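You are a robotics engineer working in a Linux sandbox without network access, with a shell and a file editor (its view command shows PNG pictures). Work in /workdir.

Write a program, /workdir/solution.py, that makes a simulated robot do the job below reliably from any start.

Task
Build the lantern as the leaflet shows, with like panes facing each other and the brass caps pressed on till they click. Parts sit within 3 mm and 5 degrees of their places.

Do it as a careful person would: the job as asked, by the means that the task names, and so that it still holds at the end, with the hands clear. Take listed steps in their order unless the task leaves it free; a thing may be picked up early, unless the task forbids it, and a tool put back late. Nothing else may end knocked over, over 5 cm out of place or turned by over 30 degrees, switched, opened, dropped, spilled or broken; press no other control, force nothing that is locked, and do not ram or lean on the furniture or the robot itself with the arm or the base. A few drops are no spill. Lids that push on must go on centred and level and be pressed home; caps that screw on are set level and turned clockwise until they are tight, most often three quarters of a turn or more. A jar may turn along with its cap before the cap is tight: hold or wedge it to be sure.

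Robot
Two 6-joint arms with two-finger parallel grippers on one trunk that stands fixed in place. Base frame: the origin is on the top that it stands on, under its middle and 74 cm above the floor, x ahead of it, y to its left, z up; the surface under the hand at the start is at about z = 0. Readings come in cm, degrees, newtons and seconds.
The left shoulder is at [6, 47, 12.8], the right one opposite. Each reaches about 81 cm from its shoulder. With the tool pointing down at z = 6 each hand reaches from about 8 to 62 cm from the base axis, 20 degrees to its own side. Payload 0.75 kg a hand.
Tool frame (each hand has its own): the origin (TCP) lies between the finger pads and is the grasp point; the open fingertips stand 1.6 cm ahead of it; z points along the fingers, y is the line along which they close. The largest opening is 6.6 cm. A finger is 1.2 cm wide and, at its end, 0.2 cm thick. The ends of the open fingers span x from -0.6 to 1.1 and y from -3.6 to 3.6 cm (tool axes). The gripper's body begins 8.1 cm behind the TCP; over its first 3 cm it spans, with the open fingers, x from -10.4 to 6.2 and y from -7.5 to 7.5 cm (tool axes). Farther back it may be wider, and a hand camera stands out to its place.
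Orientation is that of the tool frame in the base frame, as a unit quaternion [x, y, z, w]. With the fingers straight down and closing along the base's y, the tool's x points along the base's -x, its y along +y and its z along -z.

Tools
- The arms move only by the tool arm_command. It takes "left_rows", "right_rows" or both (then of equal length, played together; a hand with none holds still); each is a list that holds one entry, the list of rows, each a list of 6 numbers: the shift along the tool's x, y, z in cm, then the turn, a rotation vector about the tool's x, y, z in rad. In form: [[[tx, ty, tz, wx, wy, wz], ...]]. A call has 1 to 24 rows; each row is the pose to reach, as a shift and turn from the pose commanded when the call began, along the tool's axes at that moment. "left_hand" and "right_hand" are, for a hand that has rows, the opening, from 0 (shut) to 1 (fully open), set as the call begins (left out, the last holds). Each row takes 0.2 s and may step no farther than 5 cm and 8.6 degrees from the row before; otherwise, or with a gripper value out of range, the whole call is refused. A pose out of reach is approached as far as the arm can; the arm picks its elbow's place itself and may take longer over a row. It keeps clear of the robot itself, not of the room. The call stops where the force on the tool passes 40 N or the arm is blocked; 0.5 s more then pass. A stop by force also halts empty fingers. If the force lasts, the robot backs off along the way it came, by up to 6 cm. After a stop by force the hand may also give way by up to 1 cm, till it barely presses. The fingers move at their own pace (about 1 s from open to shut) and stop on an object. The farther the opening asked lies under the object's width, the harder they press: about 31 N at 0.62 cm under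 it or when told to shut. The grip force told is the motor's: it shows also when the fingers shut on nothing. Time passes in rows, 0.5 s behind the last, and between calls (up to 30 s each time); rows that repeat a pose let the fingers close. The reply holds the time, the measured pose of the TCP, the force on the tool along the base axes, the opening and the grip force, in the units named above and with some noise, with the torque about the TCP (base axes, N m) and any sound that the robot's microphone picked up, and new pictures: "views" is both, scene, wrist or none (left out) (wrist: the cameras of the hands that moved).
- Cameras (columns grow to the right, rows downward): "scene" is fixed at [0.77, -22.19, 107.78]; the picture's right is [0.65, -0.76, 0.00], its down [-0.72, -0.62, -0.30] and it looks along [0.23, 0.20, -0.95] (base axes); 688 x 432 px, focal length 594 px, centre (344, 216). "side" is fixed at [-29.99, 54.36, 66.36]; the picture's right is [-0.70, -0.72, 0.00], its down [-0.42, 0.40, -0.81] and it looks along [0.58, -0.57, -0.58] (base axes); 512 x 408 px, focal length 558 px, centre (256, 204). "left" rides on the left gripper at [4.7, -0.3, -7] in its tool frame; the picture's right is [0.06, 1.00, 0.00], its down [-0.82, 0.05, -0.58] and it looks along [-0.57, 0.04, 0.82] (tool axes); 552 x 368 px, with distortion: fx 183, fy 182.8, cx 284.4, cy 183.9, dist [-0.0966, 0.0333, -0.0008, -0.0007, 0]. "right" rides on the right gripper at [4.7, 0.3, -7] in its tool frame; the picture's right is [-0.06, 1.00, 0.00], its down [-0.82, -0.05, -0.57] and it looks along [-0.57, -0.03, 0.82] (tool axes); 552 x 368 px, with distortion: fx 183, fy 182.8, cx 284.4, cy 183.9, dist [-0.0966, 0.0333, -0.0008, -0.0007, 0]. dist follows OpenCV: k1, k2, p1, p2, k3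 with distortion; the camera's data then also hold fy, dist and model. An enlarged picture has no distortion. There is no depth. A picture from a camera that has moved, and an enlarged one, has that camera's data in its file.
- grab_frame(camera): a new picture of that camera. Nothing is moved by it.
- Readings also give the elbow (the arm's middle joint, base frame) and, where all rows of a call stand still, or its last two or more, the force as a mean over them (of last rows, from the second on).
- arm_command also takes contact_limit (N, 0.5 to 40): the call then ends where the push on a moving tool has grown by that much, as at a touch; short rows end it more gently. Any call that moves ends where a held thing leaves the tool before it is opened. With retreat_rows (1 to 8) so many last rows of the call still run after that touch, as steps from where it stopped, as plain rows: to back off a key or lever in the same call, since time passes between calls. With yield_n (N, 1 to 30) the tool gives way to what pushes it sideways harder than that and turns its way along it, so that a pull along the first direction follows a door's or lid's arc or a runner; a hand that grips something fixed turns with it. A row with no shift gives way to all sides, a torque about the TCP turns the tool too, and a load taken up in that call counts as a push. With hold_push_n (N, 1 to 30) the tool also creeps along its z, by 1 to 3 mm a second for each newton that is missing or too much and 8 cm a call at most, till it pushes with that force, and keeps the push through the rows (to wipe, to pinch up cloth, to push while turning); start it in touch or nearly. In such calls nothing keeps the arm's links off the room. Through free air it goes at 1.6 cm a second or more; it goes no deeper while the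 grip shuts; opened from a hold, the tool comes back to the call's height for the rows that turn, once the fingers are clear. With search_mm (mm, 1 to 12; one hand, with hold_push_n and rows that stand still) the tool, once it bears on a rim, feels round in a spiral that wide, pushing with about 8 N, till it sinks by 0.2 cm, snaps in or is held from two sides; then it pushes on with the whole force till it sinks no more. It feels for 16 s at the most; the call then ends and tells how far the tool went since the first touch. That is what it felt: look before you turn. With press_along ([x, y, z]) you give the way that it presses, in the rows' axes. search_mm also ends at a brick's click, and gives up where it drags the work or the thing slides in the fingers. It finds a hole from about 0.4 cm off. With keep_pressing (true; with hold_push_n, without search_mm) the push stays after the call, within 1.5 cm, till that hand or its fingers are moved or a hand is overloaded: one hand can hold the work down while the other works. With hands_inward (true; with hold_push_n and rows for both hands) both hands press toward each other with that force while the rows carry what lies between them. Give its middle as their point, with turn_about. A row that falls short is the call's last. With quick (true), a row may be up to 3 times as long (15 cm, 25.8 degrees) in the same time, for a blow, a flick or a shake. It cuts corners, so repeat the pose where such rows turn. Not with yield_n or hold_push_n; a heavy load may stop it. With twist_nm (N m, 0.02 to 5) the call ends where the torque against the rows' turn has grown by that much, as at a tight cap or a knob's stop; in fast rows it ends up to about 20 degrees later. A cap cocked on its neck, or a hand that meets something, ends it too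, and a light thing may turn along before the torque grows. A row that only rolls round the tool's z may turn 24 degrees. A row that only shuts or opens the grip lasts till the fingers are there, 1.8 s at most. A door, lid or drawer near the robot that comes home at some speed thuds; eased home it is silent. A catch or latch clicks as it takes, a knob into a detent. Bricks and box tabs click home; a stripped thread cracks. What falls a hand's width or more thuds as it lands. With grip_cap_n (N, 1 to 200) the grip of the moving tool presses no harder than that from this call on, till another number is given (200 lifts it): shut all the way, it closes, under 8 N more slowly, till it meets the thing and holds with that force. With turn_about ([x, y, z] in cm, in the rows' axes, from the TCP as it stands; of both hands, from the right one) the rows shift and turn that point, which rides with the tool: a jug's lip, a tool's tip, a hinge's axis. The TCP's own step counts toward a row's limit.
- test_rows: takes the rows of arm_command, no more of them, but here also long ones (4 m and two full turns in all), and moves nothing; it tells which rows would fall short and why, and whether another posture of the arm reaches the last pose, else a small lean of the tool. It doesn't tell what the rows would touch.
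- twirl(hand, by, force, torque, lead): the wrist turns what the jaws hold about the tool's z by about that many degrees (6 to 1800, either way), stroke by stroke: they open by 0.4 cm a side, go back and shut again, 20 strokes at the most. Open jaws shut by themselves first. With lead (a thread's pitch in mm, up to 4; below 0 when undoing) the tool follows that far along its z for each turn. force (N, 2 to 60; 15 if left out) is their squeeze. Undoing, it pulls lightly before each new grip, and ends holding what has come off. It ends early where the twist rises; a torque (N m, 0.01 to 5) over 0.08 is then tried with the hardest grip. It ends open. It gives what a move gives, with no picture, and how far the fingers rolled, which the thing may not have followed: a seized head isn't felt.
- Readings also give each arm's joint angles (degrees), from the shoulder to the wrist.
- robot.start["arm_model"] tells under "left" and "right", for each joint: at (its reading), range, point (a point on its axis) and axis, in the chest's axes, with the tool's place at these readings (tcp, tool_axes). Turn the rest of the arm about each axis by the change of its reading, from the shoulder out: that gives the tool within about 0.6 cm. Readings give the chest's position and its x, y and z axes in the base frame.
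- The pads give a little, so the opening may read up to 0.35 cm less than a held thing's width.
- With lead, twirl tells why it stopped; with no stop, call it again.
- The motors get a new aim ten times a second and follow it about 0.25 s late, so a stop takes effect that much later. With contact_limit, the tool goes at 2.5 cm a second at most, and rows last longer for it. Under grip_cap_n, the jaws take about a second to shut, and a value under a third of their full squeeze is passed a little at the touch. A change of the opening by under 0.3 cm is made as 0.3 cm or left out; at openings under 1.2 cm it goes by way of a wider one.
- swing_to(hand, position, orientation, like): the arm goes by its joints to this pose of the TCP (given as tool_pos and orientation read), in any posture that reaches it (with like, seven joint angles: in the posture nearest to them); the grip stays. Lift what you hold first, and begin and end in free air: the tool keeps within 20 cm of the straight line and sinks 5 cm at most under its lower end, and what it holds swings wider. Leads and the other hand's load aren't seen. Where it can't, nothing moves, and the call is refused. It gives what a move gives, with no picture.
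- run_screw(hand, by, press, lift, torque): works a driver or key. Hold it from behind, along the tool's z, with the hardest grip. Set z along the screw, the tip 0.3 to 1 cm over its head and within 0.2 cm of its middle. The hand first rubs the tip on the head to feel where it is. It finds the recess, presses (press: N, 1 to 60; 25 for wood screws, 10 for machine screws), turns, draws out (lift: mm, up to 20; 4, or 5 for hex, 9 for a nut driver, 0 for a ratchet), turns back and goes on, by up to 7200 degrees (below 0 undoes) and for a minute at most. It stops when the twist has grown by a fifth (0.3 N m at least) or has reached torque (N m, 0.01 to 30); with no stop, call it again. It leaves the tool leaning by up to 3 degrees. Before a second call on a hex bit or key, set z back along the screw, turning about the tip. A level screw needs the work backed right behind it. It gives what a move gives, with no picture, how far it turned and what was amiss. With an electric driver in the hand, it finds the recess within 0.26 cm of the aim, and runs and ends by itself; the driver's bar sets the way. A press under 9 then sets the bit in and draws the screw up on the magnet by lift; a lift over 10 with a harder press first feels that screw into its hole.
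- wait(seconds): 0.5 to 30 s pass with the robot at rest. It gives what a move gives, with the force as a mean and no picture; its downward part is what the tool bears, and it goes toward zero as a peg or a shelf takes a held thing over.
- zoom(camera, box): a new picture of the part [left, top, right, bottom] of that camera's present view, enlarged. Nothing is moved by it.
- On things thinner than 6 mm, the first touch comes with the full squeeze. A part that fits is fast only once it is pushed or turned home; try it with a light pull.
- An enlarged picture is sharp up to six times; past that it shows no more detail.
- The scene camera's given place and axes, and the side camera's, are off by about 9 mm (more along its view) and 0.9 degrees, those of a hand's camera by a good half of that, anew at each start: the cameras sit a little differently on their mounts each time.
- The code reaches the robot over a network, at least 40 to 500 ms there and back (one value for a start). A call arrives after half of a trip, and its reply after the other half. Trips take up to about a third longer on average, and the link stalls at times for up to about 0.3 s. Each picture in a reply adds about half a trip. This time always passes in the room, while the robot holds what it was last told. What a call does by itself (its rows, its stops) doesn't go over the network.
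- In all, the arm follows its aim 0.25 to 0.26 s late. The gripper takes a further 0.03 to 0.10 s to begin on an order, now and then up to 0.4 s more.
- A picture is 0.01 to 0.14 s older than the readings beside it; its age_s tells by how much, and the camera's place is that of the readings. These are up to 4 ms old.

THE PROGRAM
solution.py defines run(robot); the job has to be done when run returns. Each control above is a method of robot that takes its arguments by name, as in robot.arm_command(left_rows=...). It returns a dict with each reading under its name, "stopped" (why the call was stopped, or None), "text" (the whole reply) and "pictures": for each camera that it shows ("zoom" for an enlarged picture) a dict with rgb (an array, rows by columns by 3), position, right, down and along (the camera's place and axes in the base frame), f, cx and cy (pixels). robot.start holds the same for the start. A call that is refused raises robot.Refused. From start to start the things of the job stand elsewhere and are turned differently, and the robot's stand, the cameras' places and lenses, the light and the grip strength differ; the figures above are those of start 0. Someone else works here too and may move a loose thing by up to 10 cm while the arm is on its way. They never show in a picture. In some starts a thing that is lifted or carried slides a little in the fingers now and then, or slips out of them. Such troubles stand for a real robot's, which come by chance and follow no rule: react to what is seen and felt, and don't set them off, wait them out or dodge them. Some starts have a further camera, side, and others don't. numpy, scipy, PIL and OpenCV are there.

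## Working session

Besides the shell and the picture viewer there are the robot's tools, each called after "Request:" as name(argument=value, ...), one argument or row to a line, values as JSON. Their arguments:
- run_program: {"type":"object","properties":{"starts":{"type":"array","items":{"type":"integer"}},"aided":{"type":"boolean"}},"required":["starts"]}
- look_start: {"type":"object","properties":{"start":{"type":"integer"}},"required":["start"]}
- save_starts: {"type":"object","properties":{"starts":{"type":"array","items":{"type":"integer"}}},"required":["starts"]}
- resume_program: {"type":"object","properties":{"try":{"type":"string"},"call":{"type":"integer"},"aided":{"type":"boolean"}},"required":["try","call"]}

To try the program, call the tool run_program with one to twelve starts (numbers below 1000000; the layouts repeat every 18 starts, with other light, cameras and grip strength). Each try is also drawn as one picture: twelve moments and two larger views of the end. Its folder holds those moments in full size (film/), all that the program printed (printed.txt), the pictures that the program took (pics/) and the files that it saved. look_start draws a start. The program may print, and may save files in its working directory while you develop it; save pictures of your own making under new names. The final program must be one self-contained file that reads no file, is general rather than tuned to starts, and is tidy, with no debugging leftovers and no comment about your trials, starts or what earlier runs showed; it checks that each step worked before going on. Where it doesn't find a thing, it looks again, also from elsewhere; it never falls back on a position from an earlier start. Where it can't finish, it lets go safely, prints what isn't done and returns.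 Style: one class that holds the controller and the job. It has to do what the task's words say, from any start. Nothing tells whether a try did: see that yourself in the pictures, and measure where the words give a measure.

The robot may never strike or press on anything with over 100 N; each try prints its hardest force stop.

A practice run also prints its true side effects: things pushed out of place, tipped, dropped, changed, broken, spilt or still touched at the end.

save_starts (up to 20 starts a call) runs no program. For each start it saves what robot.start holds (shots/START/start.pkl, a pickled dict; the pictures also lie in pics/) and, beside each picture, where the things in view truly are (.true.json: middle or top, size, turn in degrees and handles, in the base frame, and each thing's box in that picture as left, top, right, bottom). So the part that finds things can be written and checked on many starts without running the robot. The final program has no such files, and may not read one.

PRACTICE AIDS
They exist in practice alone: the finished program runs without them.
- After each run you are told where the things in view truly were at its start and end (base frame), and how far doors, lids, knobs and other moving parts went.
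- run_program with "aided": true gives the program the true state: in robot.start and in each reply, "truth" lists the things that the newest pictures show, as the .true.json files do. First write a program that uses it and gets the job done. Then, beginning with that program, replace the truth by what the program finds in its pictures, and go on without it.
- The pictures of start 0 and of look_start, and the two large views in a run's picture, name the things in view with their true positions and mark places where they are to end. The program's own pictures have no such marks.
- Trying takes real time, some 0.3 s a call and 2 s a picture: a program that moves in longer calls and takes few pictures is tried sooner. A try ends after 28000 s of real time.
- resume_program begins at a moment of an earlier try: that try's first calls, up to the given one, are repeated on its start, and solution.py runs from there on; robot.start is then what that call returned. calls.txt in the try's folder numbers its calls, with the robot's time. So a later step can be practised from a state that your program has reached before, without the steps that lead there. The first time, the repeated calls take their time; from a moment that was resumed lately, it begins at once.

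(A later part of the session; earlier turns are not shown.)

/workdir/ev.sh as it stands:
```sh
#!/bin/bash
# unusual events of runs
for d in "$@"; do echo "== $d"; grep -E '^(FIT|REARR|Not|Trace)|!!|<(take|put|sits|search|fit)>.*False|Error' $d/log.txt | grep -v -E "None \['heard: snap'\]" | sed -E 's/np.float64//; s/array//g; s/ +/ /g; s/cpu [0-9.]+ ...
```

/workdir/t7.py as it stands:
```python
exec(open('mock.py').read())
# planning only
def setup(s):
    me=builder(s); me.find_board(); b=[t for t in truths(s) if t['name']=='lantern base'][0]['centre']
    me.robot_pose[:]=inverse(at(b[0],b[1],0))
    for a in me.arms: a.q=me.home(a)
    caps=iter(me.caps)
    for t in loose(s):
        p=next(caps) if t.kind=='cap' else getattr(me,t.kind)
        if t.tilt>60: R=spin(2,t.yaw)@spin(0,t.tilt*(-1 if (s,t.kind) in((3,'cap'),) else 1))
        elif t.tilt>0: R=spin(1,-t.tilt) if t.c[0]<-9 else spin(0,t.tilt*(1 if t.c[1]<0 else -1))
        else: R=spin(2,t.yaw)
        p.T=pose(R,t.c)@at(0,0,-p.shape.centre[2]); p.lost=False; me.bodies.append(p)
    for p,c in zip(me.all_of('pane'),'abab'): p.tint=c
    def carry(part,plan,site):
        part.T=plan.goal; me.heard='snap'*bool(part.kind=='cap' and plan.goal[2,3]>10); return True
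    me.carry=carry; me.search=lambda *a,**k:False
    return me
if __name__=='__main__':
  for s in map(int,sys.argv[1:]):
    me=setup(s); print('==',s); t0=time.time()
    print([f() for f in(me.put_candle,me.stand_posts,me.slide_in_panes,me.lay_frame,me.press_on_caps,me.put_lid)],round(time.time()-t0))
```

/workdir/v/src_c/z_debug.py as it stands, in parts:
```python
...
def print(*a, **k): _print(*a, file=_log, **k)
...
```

```bash
cd /workdir; cat src/c_edges.py; cat src/z_debug.py
```

```text
# ---------------------------------------------------------------- edges in pictures

def make_view(picture, T, covariance):
    """An undistorted picture with the pose of its camera and the covariance of that pose."""
    rgb = picture["rgb"]
    return Record(rgb=rgb, image=cv2.GaussianBlur(np.sqrt(rgb.astype(np.float32) + 4), (0, 0), 0.7),
                  f=picture["f"], centre=np.array([picture["cx"], picture["cy"]], float),
                  size=np.array(rgb.shape[1::-1]), T=T, covariance=covariance, maps={}, blockers=[], riders=[])


def camera_pose(picture):
    u, _, vt = np.linalg.svd(np.array([picture["right"], picture["down"], picture["along"]]).T)
    return pose(u @ vt, picture["position"])


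def project(view, points):
    local = (points - view.T[:3, 3]) @ view.T[:3, :3]
    return local[..., :2] / np.maximum(local[..., 2:], 0.1) * view.f + view.centre


def in_picture(view, points, border=4):
    uv = project(view, points)
    ahead = (points - view.T[:3, 3]) @ view.T[:3, 2] > 1
    return ahead & ((uv > border) & (uv < view.size - border)).all(-1)


def unseen(view, points, bodies):
    """Which points are hidden by the bodies, by the view's own blockers or by what rides with its camera."""
    riders = [Record(shape=b.shape, T=view.T @ b.T) for b in view.riders]
    return hidden(view.T[:3, 3], points, bodies + view.blockers + riders)


def visible_edges(view, body, bodies, step=6.0, border=4):
    """Points on the body's outline and sharp edges that the view shows, and the edges' directions.

    Both are in the body's frame, and the points lie about step pixels apart.
    """
    edges = body.shape.edges
    eye = apply(inverse(body.T), view.T[:3, 3])
    sight = eye - edges[:, :3]
    front, other = (sight * edges[:, 6:9]).sum(1) > 0, (sight * edges[:, 9:12]).sum(1) > 0
    edges = edges[(front != other) | (front & (edges[:, 12] > 0))]
    lengths = np.linalg.norm(edges[:, 3:6] - edges[:, :3], axis=1)
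    points, index = along_edges(edges, np.ceil(lengths / 0.04).astype(int))
    directions = unit(edges[:, 3:6] - edges[:, :3])[index]
    world = apply(body.T, points)
    stride = project(view, world + 0.04 * directions @ body.T[:3, :3].T) - project(view, world)
    run = np.cumsum(np.linalg.norm(stride, axis=1) * in_picture(view, world, border)) // step
    keep = np.flatnonzero(np.diff(run, prepend=0) > 0)
    keep = keep[~unseen(view, world[keep], bodies)]
    return points[keep], directions[keep]


def edge_geometry(view, T, points, directions):
    """World points, their pixels, the edges' normals in the picture and how a shift moves them across."""
    world = apply(T, points)
    uv = project(view, world)
    tangent = unit(project(view, world + 0.01 * directions @ T[:3, :3].T) - uv)
    normal = np.c_[-tangent[:, 1], tangent[:, 0]]
    depth = np.maximum((world - view.T[:3, 3]) @ view.T[:3, 2], 0.1)
    across = np.c_[normal * view.f, -(normal * (uv - view.centre)).sum(1)] / depth[:, None]
    return world, uv, normal, across @ view.T[:3, :3].T


def nearest_edge(view, uv, normal, reach):
    """Distance along the normal to the likeliest edge within about reach pixels, and its strength."""
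    span = int(2 * reach + 2)
    across, along = np.arange(-span - 1, span + 2), np.arange(-2.0, 3.0)
    tangent = np.c_[normal[:, 1], -normal[:, 0]]
    grid = (uv[:, None, None] - 0.5 + across[:, None, None] * normal[:, None, None]
            + along[:, None] * tangent[:, None, None]).astype(np.float32).reshape(len(uv), -1, 2)
    colours = cv2.remap(view.image, grid[..., 0], grid[..., 1], cv2.INTER_LINEAR, borderMode=cv2.BORDER_REPLICATE)
    colours = colours.reshape(len(uv), len(across), len(along), 3).mean(2)
    slope = np.sqrt(((colours[:, 2:] - colours[:, :-2]) ** 2).mean(2)) / 2
    before, peak, after = slope[:, :-2], slope[:, 1:-1], slope[:, 2:]
    distance = across[2:-2] + np.clip((before - after) / np.minimum(before - 2 * peak + after, -1e-6) / 2, -1, 1)
    strength = ((peak > before) & (peak >= after) & (peak > 0.06)) * peak / (peak + 0.25)
    best = np.arange(len(uv)), (strength * np.exp(-0.5 * (distance / reach) ** 2)).argmax(1)
    return distance[best], strength[best]


def colour_terms(rgb):
    """Logarithms of the green, and of the red and the blue as shares of the green."""
    logs = np.log(rgb.astype(np.float32) + 6)
    return logs[..., [1, 0, 2]] - logs[..., 1:2] * np.float32((0, 1, 1))


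def tinted(view, tint, board_colour):
    """The pixels of a tint, judged against the colour that the board has in this camera."""
    if tint not in view.maps:
        light, red, blue = np.moveaxis(colour_terms(cv2.blur(view.rgb, (3, 3))) - board_colour, -1, 0)
        warm, reddish = blue < -0.28, red > 0.2 + 0.17 * np.minimum(-blue, 1)
        view.maps.update(brass=warm & ~reddish, orange=warm & reddish, teal=(red < -0.4) & (light > -2),
                         white=(blue > 0.1) & (red < -0.05) & (light > -0.15))
    return view.maps[tint]


def edge_maps(view, level):
    """Edge strength for eight directions of the normal, in the picture halved `level` times."""
    if level not in view.maps:
        image = view.image
        for _ in range(level):
            image = cv2.resize(cv2.GaussianBlur(image, (3, 3), 0), None, fx=0.5, fy=0.5, interpolation=cv2.INTER_AREA)
        gx, gy = cv2.Sobel(image, -1, 1, 0, scale=1 / 8), cv2.Sobel(image, -1, 0, 1, scale=1 / 8)
        xx, xy, yy = [cv2.transform(a * b, np.full((1, 3), 1 / 3)) for a, b in ((gx, gx), (gx, gy), (gy, gy))]
        maps = []
        for a in np.arange(8) * np.pi / 8:
            c, s = float(np.cos(a)), float(np.sin(a))
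            across = np.maximum(c * c * xx + 2 * c * s * xy + s * s * yy, 0)
            m = np.maximum(np.sqrt(across) - 1.5 * np.sqrt(np.maximum(xx + yy - across, 0)), 0)
            maps.append(cv2.GaussianBlur((255 * m / (m + 0.4)).astype(np.uint8), (3, 3), 0))
        view.maps[level] = np.array(maps)
    return view.maps[level]


def pixels_after(view, points, pivot, steps):
    """Where the points would show after each of the steps, which turn about the pivot."""
    R = view.T[:3, :3].T @ Rotation.from_rotvec(steps[:, 3:]).as_matrix()
    origin = (pivot + steps[:, :3] - view.T[:3, 3]) @ view.T[:3, :3]
    local = R.astype(np.float32) @ (points - pivot).T.astype(np.float32) + origin[:, :, None].astype(np.float32)
    return local[:, :2] * (view.f / np.maximum(local[:, 2:], 0.1)) + view.centre[:, None].astype(np.float32)


def cells(image, uv):
    """Rows and columns for stacks of pixel places, and which of them lie in the image."""
    u, v = uv.astype(np.int32).transpose(1, 0, 2)
    inside = (u >= 0) & (u < image.shape[-1]) & (v >= 0) & (v < image.shape[-2])
    return v * inside, u * inside, inside


def breed(score, covariance, rng, tries=2000):
    """The best step by score(steps, scatter): steps are drawn, and the best scattered ever less."""
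    values, vectors = np.linalg.eigh(covariance)
    root = vectors * np.sqrt(np.maximum(values, 0))
    draws = rng.normal(size=(tries, 6)) * rng.uniform(0.5, 1.5, (tries, 1))
    draws[0] = 0
    for scatter in (0.4, 0.25, 0.15, 0.08, 0.04, 0.0):
        total = score(draws @ root.T, scatter) * (1 - 0.005 * (draws ** 2).sum(1))
        best = draws[np.argsort(-total)[:40]]
        draws = np.vstack([best, np.repeat(best, 20, 0) + scatter * rng.normal(size=(800, 6))])
    return root @ best[0]


def search_edges(groups, pivot, covariance, rng):
    """The step that best lays edge points on edges. A group is a view, points and their normals."""
    groups = [(view, points, np.round(np.arctan2(n[:, 1], n[:, 0]) * 8 / np.pi).astype(int) % 8)
              for view, points, n in groups if len(points)]
    if not groups:
        return np.zeros(6)
    sample = rng.multivariate_normal(np.zeros(6), covariance, 60)
    widths = [np.median(pixels_after(view, points, pivot, sample).std(0).max(0)) for view, points, _ in groups]

    def score(steps, scatter):
        total = np.zeros(len(steps))
        for (view, points, direction), width in zip(groups, widths):
            level = int(np.clip(np.round(np.log2(0.4 * scatter * width + 1e-3)), 0, 3))
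            maps = edge_maps(view, level)
            row, column, inside = cells(maps, pixels_after(view, points, pivot, steps) / 2 ** level)
            total += np.where(inside, maps[direction, row, column], 15).sum(1)
        return total

    return breed(score, covariance, rng)


def search_shades(view, points, shades, pivot, covariance, rng):
    """The step that best makes the picture's brightness at the points follow their expected shades."""
    grey = view.image[..., :2].mean(2)
    blurred = {size: cv2.GaussianBlur(grey, (0, 0), size) for size in (2, 6)}
    uv = np.stack(np.meshgrid(*[np.arange(4, n + 8, 8) for n in view.size]), -1)
    rays = np.c_[(uv.reshape(-1, 2) - view.centre) / view.f, np.ones(uv.size // 2)]
    covered = hidden(np.zeros(3), 20 * rays, view.riders).reshape(uv.shape[:2])
    covered = cv2.dilate(covered.astype(np.uint8), np.ones((3, 3), np.uint8)) > 0

    def score(steps, scatter):
        row, column, inside = cells(grey, pixels_after(view, points, pivot, steps))
        inside &= ~covered[row // 8, column // 8]
        weight = inside.astype(np.float32) / np.maximum(inside.sum(1, keepdims=True), 1)
        a, b = [x - (x * weight).sum(1, keepdims=True) for x in (blurred[6 if scatter > 0.2 else 2][row, column], shades)]
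        agreement = (a * b * weight).sum(1) / np.sqrt((a * a * weight).sum(1) * (b * b * weight).sum(1) + 1e-6)
        return np.maximum(agreement, 0) * inside.mean(1) ** 0.25

    return breed(score, covariance, rng, 3000)


def search_silhouette(charts, T, covariance, rng):
    """The pose near T in which a pane best covers its charts: views with how much each cell speaks for it."""
    points = apply(T, [(x, 0.25 * (-1) ** (i + k), z) for i, x in enumerate(np.linspace(-3.8, 3.8, 7))
                       for k, z in enumerate(np.linspace(0.55, PANE_HEIGHT - 0.55, 8))])
    middle = points.mean(0)

    def score(steps, scatter):
        normals, total = Rotation.from_rotvec(steps[:, 3:]).apply(T[:3, 1]), 1
        for view, chart in charts:
            row, column, inside = cells(chart, pixels_after(view, points, middle, steps) / 4)
            sights = middle + steps[:, :3] - view.T[:3, 3]
            area = (abs((normals * unit(sights)).sum(1)) + 0.1) / ((sights ** 2).sum(1) + 100)
            total += (chart[row, column] * inside).mean(1) * area
        return np.maximum(total, 0)

    step = breed(score, covariance, rng)
    return nudged_about(T, step, middle), score(step[None], 0)[0]


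def adjust(views, bodies, free, reaches=(4, 3, 2, 1.5, 1.2)):
    """Fits the views' poses and those of the free bodies together to the edges in the pictures.

    Each of them has a pose T to start from and a prior with a covariance. They get their new T and
    its covariance `fitted`; each body gets the share of its edges that were found, and their number.
    """
    movers = views + free
    block = {id(m): slice(6 * k, 6 * k + 6) for k, m in enumerate(movers)}
    prior = np.zeros((6 * len(movers),) * 2)
    for m in movers:
        prior[block[id(m)], block[id(m)]] = np.linalg.inv(m.covariance + spread(1e-3, 1e-3))
    for turn, reach in enumerate(reaches):
        if turn in (0, 2):
            seen = [(v, b, *visible_edges(v, b, bodies)) for v in views for b in bodies]
            seen = [entry for entry in seen if len(entry[2])]
        terms = []
        for view, body, points, directions in seen:
            world, uv, normal, across = edge_geometry(view, body.T, points, directions)
            J = np.zeros((len(uv), len(prior)))
            for m, sign in ((view, -1), (body, 1)):
                if id(m) in block:
                    J[:, block[id(m)]] = sign * np.c_[across, np.cross(world - m.T[:3, 3], across)]
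            slack = np.hypot(0.6, 0.03 * np.linalg.norm(across, axis=1))
            terms.append((J, *nearest_edge(view, uv, normal, reach), slack))
        H, step = prior, np.zeros(len(prior))
        if terms:
            J, distance, strength, slack = [np.concatenate(column) for column in zip(*terms)]
            pull = prior @ np.concatenate([offset(m.prior, m.T) for m in movers])
            for _ in range(4):
                weight = 0.3 * strength / slack ** 2 / (1 + ((distance - J @ step) / (reach * slack)) ** 2) ** 2
                H = prior + J.T @ (J * weight[:, None])
                step = np.linalg.solve(H, pull + J.T @ (weight * distance))
        for m in movers:
            m.T = nudged(m.T, step[block[id(m)]])
    fitted = np.linalg.inv(H)
    for m in movers:
        m.fitted = fitted[block[id(m)], block[id(m)]]
    for m in views + bodies:
        found = [strength * (abs(distance - J @ step) < 1.5 * slack)
                 for (J, distance, strength, slack), (v, b, _, _) in zip(terms, seen) if m is v or m is b]
        m.count = sum(map(len, found))
        m.match = sum(f.sum() for f in found) / max(m.count, 1)



# ======== development hooks
import pickle, time, os, traceback, copy
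np.set_printoptions(precision=2, suppress=True, linewidth=200)
DBG = Record(n=0, clock=0, me=None, save=True)
def overlay(view, bodies, sc=1, step=4, col=(0, 255, 0), im=None):
    if im is None: im = cv2.resize(view.rgb[:, :, ::-1], None, fx=sc, fy=sc, interpolation=cv2.INTER_CUBIC)
    for b in bodies:
        p, d = visible_edges(view, b, bodies, step)
        for u in project(view, apply(b.T, p)) * sc: im[int(u[1]), int(u[0])] = col
    return im
def deg6(o): return np.r_[o[:3], np.degrees(o[3:])]
def slim(v):
    return Record(**{k: x for k, x in vars(v).items() if k not in ('maps', 'image')})
_adjust = adjust
def adjust(views, bodies, free, *a, **k):
    _adjust(views, bodies, free, *a, **k)
    if not DBG.save: return
    DBG.n += 1
    os.makedirs('ov', exist_ok=True)
    print('  [%d] t=%.0f' % (DBG.n, DBG.clock), ' '.join('%s %.2f/%d d%.2f' % (v.name, v.match, v.count, np.linalg.norm(offset(v.T, v.prior)[:3])) for v in views),
          '|', ' '.join('%s %.2f/%d %s' % (b.kind, b.match, b.count, deg6(offset(b.T, b.prior))) for b in free))
    cv2.imwrite('ov/%03d.jpg' % DBG.n, np.hstack([cv2.copyMakeBorder(overlay(v, bodies), 0, max(w.size[1] for w in views) - v.size[1], 0, 0, 0) for v in views]), [cv2.IMWRITE_JPEG_QUALITY, 92, cv2.IMWRITE_JPEG_SAMPLING_FACTOR, cv2.IMWRITE_JPEG_SAMPLING_FACTOR_444])
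_read = LanternBuilder.read
def read(self, reply):
    DBG.clock = reply['clock']; DBG.last = reply
    extra = [l for l in reply['text'].split('\n') if l.strip() and not (l.startswith(('left_', 'right_', 'chest', 'clock')) or 'joints allow' in l or 'stops so far' in l)]
    if reply['stopped'] or extra: print('  !! t=%.0f' % DBG.clock, reply['stopped'], extra)
    _read(self, reply)
LanternBuilder.read = read
def quiet(name):
    f = getattr(LanternBuilder, name)
    def g(self, *a, **k):
        old, DBG.save = DBG.save, False
        try: return f(self, *a, **k)
        finally: DBG.save = old
    setattr(LanternBuilder, name, g)
quiet('find_board')
import sys
_log = open('log.txt', 'w', buffering=1)
_print = print
def print(*a, **k): _print(*a, file=_log, **k)
def add_truth(me):
    th = me.robot.start['truth']; b = np.array([t for t in th if t['name'] == 'lantern base'][0]['centre']) * [1, 1, 0]
    for t in th:
        k = t['name'].split()[-1]
        if k in ROUND and t['tilt'] < 45: me.add(k, at(*(np.array(t['centre']) - b - UP * t['size'][2] / 2)))
def dump(me, name='state.pkl', **more):
    more.update(board_colours=me.board_colours)
    pickle.dump(dict(bodies=me.bodies, arms=me.arms, robot_pose=me.robot_pose, cameras=me.cameras, **more), open(name, 'wb'))

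def tell_truth(me, body):
    th = DBG.truth
    if not th: return
    o = DBG.origin
    near = [t for t in th if t['name'].split()[-1] == body.kind]
    if not near: return
    c = apply(body.T, body.shape.centre)
    t = min(near, key=lambda t: np.linalg.norm(np.array(t['centre']) - o - c))
    print('      truth', body.kind, np.array(t['centre']) - o, 'yaw', t['yaw'], 'tilt', t['tilt'], '| est', c, 'yaw %.1f tilt %.1f' % (np.degrees(np.arctan2(body.T[1, 0], body.T[0, 0])), angle_between(body.T[:3, 2], UP)))
DBG.truth = None
_look = LanternBuilder.look
def look(self, *a, **k):
    zoom = self.robot.zoom
    def z(**kw):
        r = zoom(**kw); DBG.truth = r.get('truth'); DBG.clock = r.get('clock', DBG.clock); return r
    self.robot = Record(start=self.robot.start, zoom=z, real=self.robot)
    try: return _look(self, *a, **k)
    finally: self.robot = self.robot.real
LanternBuilder.look = look
_measure = LanternBuilder.measure
def measure(self, views, doubts):
    _measure(self, views, doubts)
    if DBG.save and doubts: tell_truth(self, doubts[0][0])
LanternBuilder.measure = measure
def traced(name):
    f = getattr(LanternBuilder, name)
    def g(self, *a, **k):
        t0, c0 = DBG.clock, time.process_time()
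        r = f(self, *a, **k)
        print('  <%s> t=%.0f..%.0f cpu %.1f -> %s' % (name, t0, DBG.clock, time.process_time() - c0, r if isinstance(r, (bool, float, np.bool_, type(None))) else '.'))
        return r
    setattr(LanternBuilder, name, g)
for _n in ('take', 'put', 'sits', 'settle', 'travel', 'post_hand', 'examine'): traced(_n)

_likeliest = LanternBuilder.likeliest
def likeliest(self, part, views, guesses, doubt):
    old, DBG.save = DBG.save, False
    try: s = _likeliest(self, part, views, guesses, doubt)
    finally: DBG.save = old
    if DBG.save:
        print('   likeliest', part.kind, len(guesses), 'score %.2f tint %.2f' % (s, self.tint_share(part, views)), apply(part.T, part.shape.centre), part.T[:3, 2], [v.name for v in views])
        DBG.n += 1
        if len(guesses) > 1: pickle.dump(dict(views=[slim(v) for v in views], guesses=guesses, doubt=doubt, part=part, bodies=self.bodies, colours=self.board_colours), open('ov/like%03d.pkl' % DBG.n, 'wb'))
        else: cv2.imwrite('ov/%03d_%s.jpg' % (DBG.n, part.kind), np.hstack([cv2.copyMakeBorder(overlay(v, [part]), 0, max(w.size[1] for w in views) - v.size[1], 0, 0, 0) for v in views]), [cv2.IMWRITE_JPEG_QUALITY, 92, cv2.IMWRITE_JPEG_SAMPLING_FACTOR, cv2.IMWRITE_JPEG_SAMPLING_FACTOR_444])
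    return s
LanternBuilder.likeliest = likeliest

class Counting:
    def __init__(self, robot, n=0): self.real, self.start, self.Refused = robot, robot.start, robot.Refused; DBG.calls = n
    def __getattr__(self, name):
        f = getattr(self.real, name)
        def g(**k):
            DBG.calls += 1; return f(**k)
        return g
def snapshot(me):
    os.makedirs('st', exist_ok=True)
    pickle.dump({k: v for k, v in vars(me).items() if k != 'robot' and not callable(v)}, open('st/%04d.pkl' % DBG.calls, 'wb')); print('STATE', DBG.calls, 't=%.0f' % DBG.clock)
def restore(robot, run, n):
    me = LanternBuilder.__new__(LanternBuilder); vars(me).update(pickle.load(open('/workdir/runs/%s/st/%04d.pkl' % (run, n), 'rb')))
    me.robot = Counting(robot, n); return me
_fit = LanternBuilder.fit
def fit(self, part, site):
    if DBG.save: snapshot(self)
    return _fit(self, part, site)
LanternBuilder.fit = fit
for _n in ('press', 'search', 'fit'): traced(_n)
def guarded(robot, job, me=None):
    me = me or LanternBuilder(Counting(robot)); t0 = time.process_time()
    th = robot.start.get('truth')
    if th:
        b = [t for t in th if t['name'] == 'lantern base']
        DBG.origin = np.array(b[0]['centre'] if b else inverse(me.robot_pose)[:3, 3].round(1)) * [1, 1, 0]
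    try: job(me)
    except Exception: traceback.print_exc(file=_log); _print('EXC')
    finally:
        snapshot(me); L = open('log.txt').read()
        _print([l for l in L.split('\n') if l.startswith(('Not done', 'The lantern'))], 'snaps', L.count('heard: snap'), 'cpu %.0f' % (time.process_time() - t0))
def resumed(robot):
    import glob
    for f in sorted(glob.glob('/workdir/runs/*/st/*.pkl'), reverse=True):
        run, n = f.split('/')[3], int(f[-8:-4])
        try: C = [l.split() for l in open('/workdir/runs/%s/calls.txt' % run) if l[0].isdigit()]
        except OSError: continue
        c = [c for c in C if int(c[0]) == n]
        if c and abs(float(c[0][1]) - robot.start.get('clock', -1)) < 0.06:
            me = restore(robot, run, n)
            if abs(me.arms[0].q - np.delete(robot.start['left_joint angles'], 2)).max() < 0.5: print('RESUMED', run, n); return me
def resumed_named(robot):
    return restore(robot, *[f(x) for f, x in zip((str, int), open('/workdir/v/n').read().split())])
```

```bash
cd /workdir; cat t19.py; cat mock.py; cat v/cfg; for l in 0 2 7 11 14; do timeout 110 python3 t19.py $l; done
```

```text
exec(open('t7.py').read().split("if __name__")[0])
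for s in map(int,sys.argv[1:]):
    me=setup(s); out=[]
    def carry(part,plan,site):
        if part.kind in('post','pane','frame'): out.append('%s %s c%.1f pad%s lean%.0f'%(part.kind,plan.arm.name[0],plan.cost,apply(plan.grasp,(0,0,HANDLING[part.kind].ahead))[::2].round(1),angle_between(plan.grasp[:3,2],-UP)))
        part.T=plan.goal; return True
    me.carry=carry; o=sys.stdout; sys.stdout=open('/dev/null','w'); t0=time.time()
    r=[f() for f in(me.put_candle,me.stand_posts,me.slide_in_panes,me.lay_frame)]; sys.stdout=o
    print('==',s,all(r),round(time.time()-t0)); print('  '+' | '.join(out[:4])); print('  '+' | '.join(out[4:]))
# kinematic stand-in for the robot, for planner tests
import pickle,json,glob,time,sys,os
src=''.join(open(f).read() for f in sorted(glob.glob('/workdir/src/[a-y]_*.py')))
exec(compile(src,'built','exec')); open('/tmp/built.py','w').write(src)
np.set_printoptions(precision=2,suppress=True,linewidth=200)
def truths(s):
    th={}
    for f in sorted(glob.glob(f'/workdir/shots/{s}/pics/*.true.json')):
        for t in json.load(open(f))['things']: th[(t['name'],tuple(t['centre']))]=t
    return list(th.values())
def overlay(view,bodies,sc=1,step=4,col=(0,255,0),im=None):
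    if im is None: im=cv2.resize(view.rgb[:,:,::-1],None,fx=sc,fy=sc,interpolation=cv2.INTER_CUBIC)
    for b in bodies:
        p,d=visible_edges(view,b,bodies,step)
        for u in project(view,apply(b.T,p))*sc: im[int(u[1]),int(u[0])]=col
    return im
def tile(ims,cols):
    h=max(i.shape[0] for i in ims); w=max(i.shape[1] for i in ims)
    out=np.zeros((h*((len(ims)+cols-1)//cols),w*cols,3),np.uint8)
    for k,i in enumerate(ims): out[k//cols*h:k//cols*h+i.shape[0],k%cols*w:k%cols*w+i.shape[1]]=i
    return out
def deg6(o): return np.r_[o[:3],np.degrees(o[3:])]
def fatten(v):
    v.image=cv2.GaussianBlur(np.sqrt(v.rgb.astype(np.float32)+4),(0,0),0.7); v.maps={}; return v
def builder(s):
    return LanternBuilder(Record(start=pickle.load(open(f'/workdir/shots/{s%18}/start.pkl','rb'))))
def loose(s):
    th=truths(s%18); b=np.array([t for t in th if t['name']=='lantern base'][0]['centre'])*[1,1,0]
    L=[Record(kind=t['name'].split()[-1],c=np.array(t['centre'])-b,tilt=t['tilt'],yaw=t['yaw']) for t in th if t['name'] in('battery candle','brass cap','lantern lid')]
    if s%18==15: L.append(Record(kind='cap',c=np.array([44.4,-32.7,1.0])-b,tilt=0,yaw=0))
    return L
dict(what='slide_in_panes',drops=[(0,-2,-.8,15,0,0),None,(0,0,-.8,-15,0,0),None,(0,-2,-.8,15,0,0)])
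== 0 True 59
  post l c1.3 pad[0.  8.9] lean28 | post l c0.2 pad[0.  7.7] lean15 | post l c0.2 pad[0.  7.7] lean15 | post l c0.1 pad[0.  7.7] lean0
  pane r c1.4 pad[0.  7.3] lean28 | pane r c0.3 pad[0.  7.3] lean15 | pane r c0.1 pad[0.  7.3] lean0 | pane r c0.1 pad[0.  7.3] lean0 | frame l c0.9 pad[-0.   0.7] lean0
== 2 True 16
  post l c0.1 pad[0.  7.7] lean0 | post l c1.2 pad[0.  7.7] lean46 | post r c2.4 pad[0.  7.7] lean60 | post l c0.5 pad[0.  7.7] lean28
  post l c0.2 pad[0.  7.7] lean15 | pane r c0.5 pad[0.  7.3] lean15 | pane r c0.3 pad[0.  7.3] lean15 | pane r c0.1 pad[0.  7.3] lean0 | pane r c0.1 pad[0.  7.3] lean0 | frame l c1.5 pad[-0.   0.7] lean28
== 7 True 11
  post r c2.1 pad[0.  5.7] lean28 | post l c0.5 pad[0.  7.7] lean28 | post l c0.2 pad[0.  7.7] lean15 | post l c0.2 pad[0.  7.7] lean15
  pane r c0.3 pad[0.  7.3] lean15 | pane r c0.1 pad[0.  7.3] lean0 | pane r c0.1 pad[0.  7.3] lean0 | pane r c0.1 pad[0.  7.3] lean0 | frame l c1.3 pad[4.9 0.7] lean15
== 11 True 19
  post l c2.1 pad[0.  8.9] lean28 | post l c0.4 pad[0.  7.7] lean15 | post l c0.2 pad[0.  7.7] lean15 | post l c0.1 pad[0.  7.7] lean0
  pane r c2.0 pad[0.  8.3] lean38 | pane r c0.9 pad[0.  8.3] lean28 | pane r c0.1 pad[0.  7.3] lean0 | pane r c0.3 pad[0.  7.3] lean15 | frame l c1.2 pad[0.  0.7] lean15
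== 14 True 11
  post l c0.1 pad[0.  7.7] lean0 | post l c1.1 pad[0.  7.7] lean46 | post l c1.3 pad[0.  7.7] lean46 | post l c0.5 pad[0.  7.7] lean28
  post l c0.2 pad[0.  7.7] lean15 | pane r c2.5 pad[0.  8.3] lean46 | pane r c1.5 pad[0.  7.3] lean28 | pane r c0.3 pad[0.  7.3] lean15 | pane r c0.3 pad[0.  7.3] lean15 | frame l c1.3 pad[4.9 0.7] lean15
```

```bash
cd /workdir; ./ev.sh runs/036_* | cut -c1-110
```

```text
== runs/036_start209
  [pane] <sits> t=589..589 -> False
== runs/036_start210
== runs/036_start211
  [post]REARRANGE post [ 8.5 36. 3.2] [ 8.5 36. 3.2] [0. 0. 1.] left
== runs/036_start212
  [post]REARRANGE post [ 8.5 36. 3.2] [ 8.5 36. 3.2] [0. 0. 1.] left
  [pane] <sits> t=859..859 -> False
  [cap]REARRANGE cap [-15.48 -9. 0.15] [ -2. -14. 1.4] [0. 0. 1.] r
== runs/036_start213
== runs/036_start214
  [] <search> t=111..338 -> False
  [post]REARRANGE post [ 8.5 36. 3.2] [ 8.5 36. 3.2] [0. 0. 1.] left
  [cap] <take> t=1183..1197 -> False
  [cap]REARRANGE cap [ 15.17 -47.86 0.96] [-10. -26. 2.3] [-1. 0. 0
  [cap]REARRANGE cap [ -9.84 -25.95 2.24] [-10. -14. 1.4] [0. 0. 1.
  [cap] <search> t=1422..1541 -> False
  [cap] <fit> t=1422..1541 -> False
  [cap]Not done: put the lid on.
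== runs/036_start215
  [candle]REARRANGE candle [16.62 24.86 1.85] [ 0. 16. 3.4] [-1. 0. 0.
  [candle] <sits> t=244..244 -> False
  [candle]REARRANGE cap [11.24 -3.83 1.37] [-10. -26. 1.4] [0. 0. 1.] 
  [candle]REARRANGE cap [13.98 3.25 1.48] [ -6. -20. 1.4] [0. 0. 1.] r
  [post]REARRANGE post [ 8.5 36. 3.2] [ 8.5 36. 3.2] [0. 0. 1.] left
  [cap] !! t=1179 stopped in row 1 (right hand): the force on the tool passed its limit at 50 N (the r
  [cap] <take> t=1153..1182 -> False
== runs/036_start216
  [candle]REARRANGE cap [12.47 0.16 1.41] [-18. -18. 0.] [0. 0. 1.] ri
  [pane] !! t=660 stopped in row 5 (right hand): the held thing left the tool; the commanded pose is no
  [pane] <put> t=658..661 -> False
  [pane] <search> t=661..956 -> False
  [pane] <fit> t=642..956 -> False
  [pane]Not done: slide in the panes, lay the top frame on, press th
== runs/036_start217
  [post] <put> t=277..357 -> False
  [frame] !! t=888 stopped in row 9 (left hand): the held thing left the tool; the commanded pose is now
== runs/036_start218
  [post]REARRANGE post [ 8.5 36. 3.2] [ 8.5 36. 3.2] [0. 0. 1.] left
== runs/036_start219
  [post]REARRANGE post [ 8.5 36. 3.2] [ 8.5 36. 3.2] [0. 0. 1.] left
  [cap] <take> t=734..771 -> False
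== runs/036_start220
  [candle]REARRANGE cap [11.3 -0.5 1.46] [-18. -18. 0.] [0. 0. 1.] rig
  [pane] !! t=715 stopped in row 9 (right hand): the held thing left the tool; the commanded pose is no
```

```bash
cd /workdir; cat t20.py; cat t7.py | head -30; cat src/d_arm.py | sed -n 1,136p
```

```text
exec(open('t7.py').read().split("if __name__")[0])
rng=np.random.default_rng(2)
for s in map(int,sys.argv[1:]):
    me=setup(s); out=[]
    def carry(part,plan,site):
        out.append('%s c%.1f lean%.0f->%s'%(plan.arm.name[0],plan.cost,angle_between(plan.grasp[:3,2],-UP),plan.goal[:2,3].round(0)))
        part.T=plan.goal; return True
    me.carry=carry; o=sys.stdout; null=open('/dev/null','w'); sys.stdout=null; me.put_candle(); sys.stdout=o
    floors=[b for b in me.bodies if b.kind in FLOORS]; posts=me.all_of('post')
    for k,corner in enumerate(((1, -1), (-1, -1), (1, 1), (-1, 1))):
        p=posts[k]; n=0
        while n<3:
            h=rng.uniform(0,360); p.T=let_down(p.shape,shifted(POST_RACK[k],(*rng.normal(size=2),0))@pose(spin(2,h)@spin(1,90)@spin(2,90*rng.integers(4)))@at(0,0,rng.uniform(1,4)),floors)
            if least_gap([p],me.without(p,*floors),1)<0: continue
            n+=1; out=[]; p.misses=[]; p.lost=False; T=p.T; t0=time.time(); sys.stdout=null
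            r=me.fit(p,me.socket_site(p,corner)); sys.stdout=o
            print(s,k,apply(T,p.shape.centre).round(0),'h%.0f tilt%.0f'%(h,angle_between(T[:3,2],UP)),r,out,'%.0fs'%(time.time()-t0))
        p.T=me.socket_site(p,corner).where(); p.placed=True
exec(open('mock.py').read())
# planning only
def setup(s):
    me=builder(s); me.find_board(); b=[t for t in truths(s) if t['name']=='lantern base'][0]['centre']
    me.robot_pose[:]=inverse(at(b[0],b[1],0))
    for a in me.arms: a.q=me.home(a)
    caps=iter(me.caps)
    for t in loose(s):
        p=next(caps) if t.kind=='cap' else getattr(me,t.kind)
        if t.tilt>60: R=spin(2,t.yaw)@spin(0,t.tilt*(-1 if (s,t.kind) in((3,'cap'),) else 1))
        elif t.tilt>0: R=spin(1,-t.tilt) if t.c[0]<-9 else spin(0,t.tilt*(1 if t.c[1]<0 else -1))
        else: R=spin(2,t.yaw)
        p.T=pose(R,t.c)@at(0,0,-p.shape.centre[2]); p.lost=False; me.bodies.append(p)
    for p,c in zip(me.all_of('pane'),'abab'): p.tint=c
    def carry(part,plan,site):
        part.T=plan.goal; me.heard='snap'*bool(part.kind=='cap' and plan.goal[2,3]>10); return True
    me.carry=carry; me.search=lambda *a,**k:False
    return me
if __name__=='__main__':
  for s in map(int,sys.argv[1:]):
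    me=setup(s); print('==',s); t0=time.time()
    print([f() for f in(me.put_candle,me.stand_posts,me.slide_in_panes,me.lay_frame,me.press_on_caps,me.put_lid)],round(time.time()-t0))
# ---------------------------------------------------------------- the arms

SHOULDER = np.array([6.0, 47.0, 12.8])
UPPER_ARM, FOREARM, WRIST_TO_TCP = np.array([5.955, 0.0, 30.0]), 30.0, 19.98
JOINT_RANGE = np.array([[-110, -70, 24, -125, 12, -170], [110, 66, 165, 125, 122, 170]], float)
FULL_OPENING = 6.6
STIFFNESS = np.array([0.75, 3.6, 3.6, 1.0, 1.0, 1.0])  # N m per degree
HAND_CENTRE = np.array([-1.5, 0.0, -13.0])

# Weight and friction keep each joint behind its aim. The factors of `lead_terms` are learnt while
# the arms move; they start from these values and deviations.
LEAD_FACTORS = np.array([[0.02, 0, 0.13, 0], [0.17, -0.0305, 0.28, 0.0164], [-0.05, -0.013, 0.25, 0.006],
                         [0.03, -0.045, 0.11, 0], [0.02, -0.038, 0.13, 0], [0, 0, 0.06, 0]])
LEAD_DEVIATIONS = np.array([[0.05, 0, 0.05, 0], [0.2, 0.008, 0.15, 0.005], [0.15, 0.006, 0.1, 0.004],
                            [0.06, 0.015, 0.05, 0.005], [0.06, 0.015, 0.05, 0.005], [0.05, 0.01, 0.04, 0]])

# An arm's calibration: joint offsets, sag of shoulder and elbow, then the shift and turn of the
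# arm's foot and of its camera. These are their deviations before anything has been seen.
CALIBRATION_PRIOR = np.r_[1.6, 1.1, 1.1, 3.5, 1.6, 3.0, 0.3, 0.3, 2.0, 2.0, 0.4, 0.15, 0.15, 0.5, [0.5] * 3, [0.5] * 3]

LINK_SHAPES = [
    shape([box((-8, 6), (-6, 6), (-10, 4))], grain=3),
    shape([box((-2.5, 2.5), (-5, 5), (0, 30)), box((-2.5, 9), (-5.5, 5.5), (25, 33.5))], grain=3),
    shape([box((-3, 3), (-5, 5), (0, 12)), box((-2.8, 2.8), (-3.5, 3.5), (12, 32))], grain=2),
    shape([box((-3.8, 2.8), (-7.5, 7.5), (-10.5, -7.5)), box((2.8, 6.2), (-1.2, 1.2), (-10, -7.4)),
           box((-11.5, -3.8), (-2.4, 2.4), (-14.5, -9.3)), box((-4.2, 2.2), (-3.2, 3.2), (-22, -10.5))], grain=1.2),
]
FINGERS = [shape([hull([(x, side * y, z) for xs, ys, z in (((-0.6, 0.6), (0, 0.25), 1.55),
                                                           ((-3.0, 2.2), (0.6, 2.6), -5.5),
                                                           ((-3.0, 2.2), (0.8, 2.8), -7.5))
                        for x in xs for y in ys])], grain=0.5) for side in (-1, 1)]
FOOT_ZONE = shape([turned((9, -12.8), (9, -5), sides=12)], grain=2)
FIXED_ROBOT = shape([turned((5.5, 0), (5.5, 7)), hull(np.vstack([ring(3, 7, sides=8), ring(3, 60, (-15, 0), 8)]))]
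                    + [hull(np.vstack([ring(11.5, z, (6, y), 8) for z in (0, 3)])) for y in (-47, 47)], grain=2)


def stack_poses(R, p):
    T = np.zeros(np.broadcast_shapes(R.shape[:-2], p.shape[:-1]) + (4, 4))
    T[..., :3, :3], T[..., :3, 3], T[..., 3, 3] = R, p, 1
    return T


def small_poses(x):
    """Poses from shifts and small turns in degrees."""
    return stack_poses(spin(0, x[..., 3]) @ spin(1, x[..., 4]) @ spin(2, x[..., 5]), x[..., :3])


def link_poses(side, q):
    """Turret, upper arm, forearm and tool as seen from the shoulder; side is -1 for the left arm."""
    q = np.asarray(q, float)
    turret = spin(2, side * q[..., 0])
    upper = turret @ spin(1, q[..., 1])
    fore = upper @ spin(1, q[..., 2])
    tool = fore @ spin(2, side * q[..., 3]) @ spin(1, q[..., 4]) @ spin(2, side * q[..., 5])
    elbow = upper @ UPPER_ARM
    tcp = elbow + FOREARM * fore[..., 2] + WRIST_TO_TCP * tool[..., 2]
    return [stack_poses(R, p) for R, p in ((turret, 0 * tcp), (upper, 0 * tcp), (fore, elbow), (tool, tcp))]


def tool_jacobian(side, q):
    """Shift (cm) and turn (rad) of the tool for a degree of each joint."""
    return offset(link_poses(side, q + 0.01 * np.eye(6))[3], link_poses(side, q)[3]).T * 100


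def joint_angles(side, T):
    """The joints for tool poses seen from the shoulder, with the elbow up; NaN where out of reach."""
    x, y, z = np.moveaxis(T[..., :3, 3] - WRIST_TO_TCP * T[..., :3, 2], -1, 0)
    upper, crank = np.linalg.norm(UPPER_ARM), np.arctan2(UPPER_ARM[0], UPPER_ARM[2])
    cosine = (x * x + y * y + z * z - upper ** 2 - FOREARM ** 2) / (2 * upper * FOREARM)
    bend = np.arccos(np.where(abs(cosine) < 1, cosine, np.nan))
    swing = np.degrees(np.arctan2(y, x))
    lift = np.degrees(np.arctan2(np.hypot(x, y), z) - crank
                      - np.arctan2(FOREARM * np.sin(bend), upper + FOREARM * np.cos(bend)))
    elbow = np.degrees(bend + crank)
    M = spin(1, -lift - elbow) @ spin(2, -swing) @ T[..., :3, :3]
    wrist = np.degrees([np.arctan2(M[..., 1, 2], M[..., 0, 2]), np.arccos(np.clip(M[..., 2, 2], -1, 1)),
                        np.arctan2(M[..., 2, 1], -M[..., 2, 0])])
    return np.stack([side * swing, lift, elbow, side * wrist[0], wrist[1], side * wrist[2]], -1)


def leverage(q):
    """How far ahead the wrist is of the shoulder and of the elbow."""
    lift, pitch = np.radians(q[..., 1]), np.radians(q[..., 1] + q[..., 2])
    fore = FOREARM * np.sin(pitch)
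    return UPPER_ARM[0] * np.cos(lift) + UPPER_ARM[2] * np.sin(lift) + fore, fore


def joint_errors(q, calibration):
    """True joint angles minus those that are read."""
    reach, fore = leverage(q)
    return (calibration[..., :6] + np.eye(6)[1] * (calibration[..., 6] * (reach - 40) / 20)[..., None]
            + np.eye(6)[2] * (calibration[..., 7] * (fore - 28) / 20)[..., None])


def lever_arms(side, q, point=HAND_CENTRE):
    """How far a point of the tool sinks for a radian of each joint: the lever of a weight there."""
    height = (link_poses(side, q[..., None, :] + np.vstack([np.zeros(6), 0.01 * np.eye(6)]))[3] @ np.r_[point, 1])[..., 2]
    return (height[..., :1] - height[..., 1:]) / np.radians(0.01)


def lead_terms(side, q, directions):
    """What the lead of an aim over its joint depends on, for joints that move in these directions."""
    lever = lever_arms(side, q)
    return np.stack([np.ones_like(lever), lever, directions + 0 * lever, directions * abs(lever)], -1)


def strain(q):
    """How awkward postures are: stretched, near a joint's end or with a straight wrist."""
    low, high = JOINT_RANGE
    ease = np.minimum((q - low) / (10, 10, 25, 50, 25, 15), (high - q) / (10, 10, 10, 50, 10, 15))
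    cost = (np.maximum(1 - ease, 0) ** 2).sum(-1)
    return np.where((ease >= 0).all(-1), cost, np.inf)


def gap_between(a, b, limit):
    """The least distance between two bodies, negative where they overlap, and the limit at most."""
    for one, other in ((a, b), (b, a)):
        relative = inverse(other.T) @ one.T
        centre, points = apply(relative, one.shape.centre), None
        for solid in other.shape.solids:
            if depth_outside(solid, centre) < one.shape.radius + limit:
                points = apply(relative, one.shape.points) if points is None else points
                limit = min(limit, depth_outside(solid, points).min())
    return limit


def least_gap(these, those, limit):
    if these and those:
        centres = [np.array([apply(b.T, b.shape.centre) for b in group]) for group in (these, those)]
        apart = (np.linalg.norm(centres[0][:, None] - centres[1], axis=2)
                 - np.add.outer([b.shape.radius for b in these], [b.shape.radius for b in those]))
        for i, j in np.argwhere(apart < limit):
            limit = gap_between(these[i], those[j], limit)
    return limit
```

```bash
cd /workdir; awk '/t=277|t=26[0-9]/{f=1} f{print} /<put> t=277/{exit}' runs/036_start217/log.txt | cut -c1-230 | head -70; grep -n STATE runs/036_start217/log.txt | head
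```

```text
  [59] t=268 left 0.61/781 d0.05 | post 0.59/85 [ 0.03 -0.02 -0.    0.1  -0.05 -0.9 ]
      truth post [ 8.5 23.   8.8] yaw -90.0 tilt 0 | est [ 8.52 22.97  8.8 ] yaw -0.9 tilt 0.1
   inspect post 0.59 0.46
  <settle> t=268..270 cpu 0.0 -> 0.08359981154565173
  <settle> t=270..273 cpu 0.0 -> 0.044940754766463684
   shut 2.07
  <take> t=242..275 cpu 1.3 -> True
  <travel> t=277..290 cpu 1.0 -> True
  <post_hand> t=290..300 cpu 1.4 -> True
  [60] t=300 left 0.65/426 d0.05 right 0.63/592 d0.12 | post 0.66/614 [ 0.24  0.25  0.01  0.77 -0.99  0.8 ] base 0.69/178 [-0.01 -0.01 -0.    0.    0.    0.13]
      truth post [ 4.9 -5.1 12.7] yaw 91.0 tilt 0 | est [ 5.03 -5.01 12.63] yaw -179.4 tilt 1.0
  <settle> t=300..304 cpu 0.0 -> 0.0548120496796737
  <settle> t=304..306 cpu 0.0 -> 0.1466770592989504
  [61] t=306 left 0.65/385 d0.06 right 0.62/581 d0.12 | post 0.66/636 [ 0.   -0.04 -0.02 -0.06  0.01  0.04] base 0.69/171 [ 0.   -0.02 -0.    0.    0.    0.08]
      truth post [ 5. -5. 12.] yaw 91.0 tilt 1 | est [ 5.04 -4.95 11.91] yaw -179.5 tilt 0.2
  <settle> t=306..309 cpu 0.0 -> 0.03698914365359199
   entered [ 0.02 -0.32 -0.11] [  8.3 -13.9   7.4]
  <settle> t=313..314 cpu 0.0 -> 0.09871341693977088
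  [62] t=314 left 0.66/403 d0.07 right 0.62/591 d0.12 | post 0.66/638 [-0.01  0.2   0.02  1.31  0.19  0.07] base 0.73/171 [-0.   -0.01 -0.    0.    0.   -0.07]
      truth post [ 5.  -5.  12.3] yaw 90.0 tilt 1 | est [ 5.04 -4.96 12.23] yaw -179.8 tilt 1.1
  <settle> t=314..317 cpu 0.0 -> 0.03846030278981269
   entered [ 0.06 -0.5  -0.19] [  8.1 -12.4  15. ]
  <settle> t=320..322 cpu 0.0 -> 0.11898337316385359
  [63] t=322 left 0.60/431 d0.06 right 0.61/573 d0.12 | post 0.63/709 [-0.07  0.48  0.08  3.27  0.27  0.01] base 0.68/131 [ 0.02  0.   -0.    0.    0.   -0.04]
      truth post [ 4.8 -4.9 12.1] yaw 90.0 tilt 2 | est [ 4.86 -4.86 12.02] yaw -179.7 tilt 3.0
  <settle> t=322..328 cpu 0.0 -> 0.04135092704082807
   entered [-0.12 -0.58 -0.16] [  7.7 -13.3  14.5]
  <settle> t=331..334 cpu 0.0 -> 0.029832380105826187
  [64] t=334 left 0.58/464 d0.08 right 0.63/579 d0.08 | post 0.62/713 [ 0.06  0.36  0.04  2.49 -0.29  0.01] base 0.66/133 [-0.   -0.09 -0.    0.    0.    0.02]
      truth post [ 5.  -5.  12.2] yaw 90.0 tilt 2 | est [ 5.1  -4.98 12.08] yaw 179.8 tilt 2.3
  <settle> t=334..338 cpu 0.0 -> 0.04383610683399315
   entered [ 0.1  -0.56 -0.17] [  6.9 -11.1  13.6]
  <settle> t=341..342 cpu 0.0 -> 0.09107950862281138
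  [65] t=342 left 0.59/391 d0.09 right 0.63/581 d0.06 | post 0.64/661 [-0.04  0.35  0.05  2.51  0.23  0.06] base 0.68/145 [-0.01 -0.08 -0.    0.    0.    0.03]
      truth post [ 4.9 -4.8 12.2] yaw 90.0 tilt 3 | est [ 5.05 -4.83 12.12] yaw -179.8 tilt 2.4
  <settle> t=342..345 cpu 0.0 -> 0.0347592050505846
   entered [ 0.05 -0.41 -0.19] [ 6.4 -9.3 12.8]
  <settle> t=348..350 cpu 0.0 -> 0.09816898571350074
  [66] t=350 left 0.62/405 d0.06 right 0.64/579 d0.07 | post 0.65/677 [-0.    0.27  0.1   2.36 -0.04 -0.07] base 0.72/134 [ 0.   -0.03 -0.    0.    0.    0.1 ]
      truth post [ 4.8 -5.1 12.3] yaw 90.0 tilt 2 | est [ 4.91 -5.11 12.22] yaw -179.9 tilt 2.2
  <settle> t=350..354 cpu 0.0 -> 0.045868270338166865
   entered [-0.17 -0.47 -0.17] [  9.1 -10.6  13.8]
  <put> t=277..357 cpu 9.3 -> False
92:STATE 68 t=178
124:STATE 104 t=242
221:STATE 221 t=464
253:STATE 260 t=535
285:STATE 291 t=592
314:STATE 325 t=649
343:STATE 353 t=706
372:STATE 386 t=766
401:STATE 418 t=817
430:STATE 448 t=866
```

```bash
cd /workdir; sed -n 124,127p runs/036_start217/log.txt | cut -c1-200; sed -n 182,222p runs/036_start217/log.txt | cut -c1-200; grep -h "entered" runs/036_*/log.txt | awk '{gsub(/[\[\]]/," "); print $2,$3,$4}' | python3 -c "
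import sys,numpy as np
a=np.loadtxt(sys.stdin); d=np.hypot(a[:,0],a[:,1]); print(len(a),np.percentile(d,[50,75,90,95,99]))"; awk '$1>=118 && $1<=130' runs/036_start217/calls.txt | cut -c1-250
```

```text
STATE 104 t=242
FIT post [ 8.5 23.   3.2] ('left', np.float64(0.69), array([ 0.  ,  0.47, -0.88]), array([-0.  ,  0.88,  0.47]))
  <travel> t=242..268 cpu 0.8 -> True
  [59] t=268 left 0.61/781 d0.05 | post 0.59/85 [ 0.03 -0.02 -0.    0.1  -0.05 -0.9 ]
   down [-0.03 -0.03  0.01] [ 5.8 -6.4  8.2]
  <put> t=357..390 cpu 6.8 -> True
  <post_hand> t=398..406 cpu 0.7 -> True
  [70] t=406 scene 0.68/695 d1.65 side 0.61/480 d3.54 left 0.57/996 d0.11 | 
   likeliest post 1 score 0.90 tint 0.93 [ 8.43 22.94  8.82] [-0.  0.  1.] ['scene', 'side', 'left']
   likeliest post 1 score 0.91 tint 0.93 [ 8.43 22.94  8.82] [-0.  0.  1.] ['scene', 'side', 'left']
  <examine> t=398..406 cpu 2.1 -> True
  <search> t=398..406 cpu 2.1 -> True
FIT post [ 8.44 22.91  3.22] ('left', np.float64(0.7), array([ 0.  ,  0.47, -0.88]), array([-0.  , -0.88, -0.47]))
  <travel> t=406..417 cpu 0.3 -> True
  [73] t=417 left 0.63/674 d0.04 | post 0.65/107 [ 0.03  0.02 -0.    0.05 -0.1   0.97]
      truth post [ 8.4 23.   8.8] yaw -90.0 tilt 0 | est [ 8.45 22.95  8.81] yaw -0.6 tilt 0.2
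   inspect post 0.65 0.92
  <settle> t=417..419 cpu 0.0 -> 0.07924157908965855
  <settle> t=419..422 cpu 0.0 -> 0.03755127148430602
   shut 2.1
  <take> t=406..423 cpu 0.7 -> True
  <travel> t=426..438 cpu 0.7 -> True
  <post_hand> t=438..446 cpu 2.4 -> True
  [74] t=446 left 0.56/681 d0.08 right 0.62/706 d0.20 | post 0.70/425 [ 0.02 -0.26 -0.14 -2.65  0.15  0.86] base 0.61/205 [ 0.    0.2   0.   -0.    0.   -0.06]
      truth post [ 5.1 -5.4 12.6] yaw 90.0 tilt 3 | est [ 5.03 -5.39 12.66] yaw -178.9 tilt 3.1
  <settle> t=446..449 cpu 0.0 -> 0.11360309108804509
  <settle> t=449..450 cpu 0.0 -> 0.05657298694263064
  [75] t=450 left 0.57/683 d0.09 right 0.61/679 d0.20 | post 0.69/429 [-0.02 -0.02  0.03 -0.16  0.13  0.08] base 0.62/196 [ 0.01  0.01  0.   -0.    0.   -0.05]
      truth post [ 5.  -5.  12.1] yaw 90.0 tilt 0 | est [ 5.01 -4.97 12.1 ] yaw -179.6 tilt 0.2
  <settle> t=450..453 cpu 0.0 -> 0.03963442825179707
   entered [ 0.01  0.   -0.92] [ 13.7 -21.8   3.6]
  [76] t=457 left 0.55/666 d0.08 right 0.56/687 d0.17 | post 0.65/405 [ 0.02  0.16 -0.02  1.11 -0.14 -0.11] base 0.56/195 [ 0.    0.    0.   -0.    0.    0.04]
      truth post [ 5.  -5.1  9.8] yaw 89.0 tilt 1 | est [ 5.01 -5.07  9.83] yaw -179.9 tilt 0.6
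   down [ 0.   -0.02  0.04] [-1.   1.8  6. ]
  <put> t=426..457 cpu 5.4 -> True
  [77] t=464 left 0.56/786 d0.13 right 0.64/1092 d0.25 | post 0.73/384 [ 0.02  0.01  0.04  0.03 -0.02 -0.14] base 0.63/192 [-0.    0.01  0.   -0.    0.   -0.09]
      truth post [ 5.  -5.   9.8] yaw 89.0 tilt 0 | est [ 5.03 -4.99  9.83] yaw 180.0 tilt 0.0
   sits post 0.73 [ 0.03 -0.    0.04  0.03 -0.02 -0.05]
  <sits> t=464..464 cpu 0.8 -> True
  <fit> t=242..464 cpu 26.5 -> True
ROOM lid [ -4.82 -15.99   1.35] 0.06
ROOM cap [-14.2   -1.93   1.46] 1.06
ROOM cap [-0.08 10.92  1.46] 1.69
STATE 221 t=464
FIT post [ 8.5 16.5  3.2] ('left', np.float64(0.11), array([-0.26,  0.  , -0.97]), array([ 0.97, -0.  , -0.26]))
199 [0.05385165 0.09326763 0.15059412 0.19928593 0.56932701]
118 300.1 s arm_command
119 300.4 s zoom
120 300.7 s zoom
121 302.9 s arm_command
122 304.0 s arm_command
123 305.2 s arm_command
124 306.3 s arm_command
125 306.5 s zoom
126 306.9 s zoom
127 309.1 s arm_command
128 311.2 s arm_command
129 312.6 s arm_command
130 313.8 s arm_command
```

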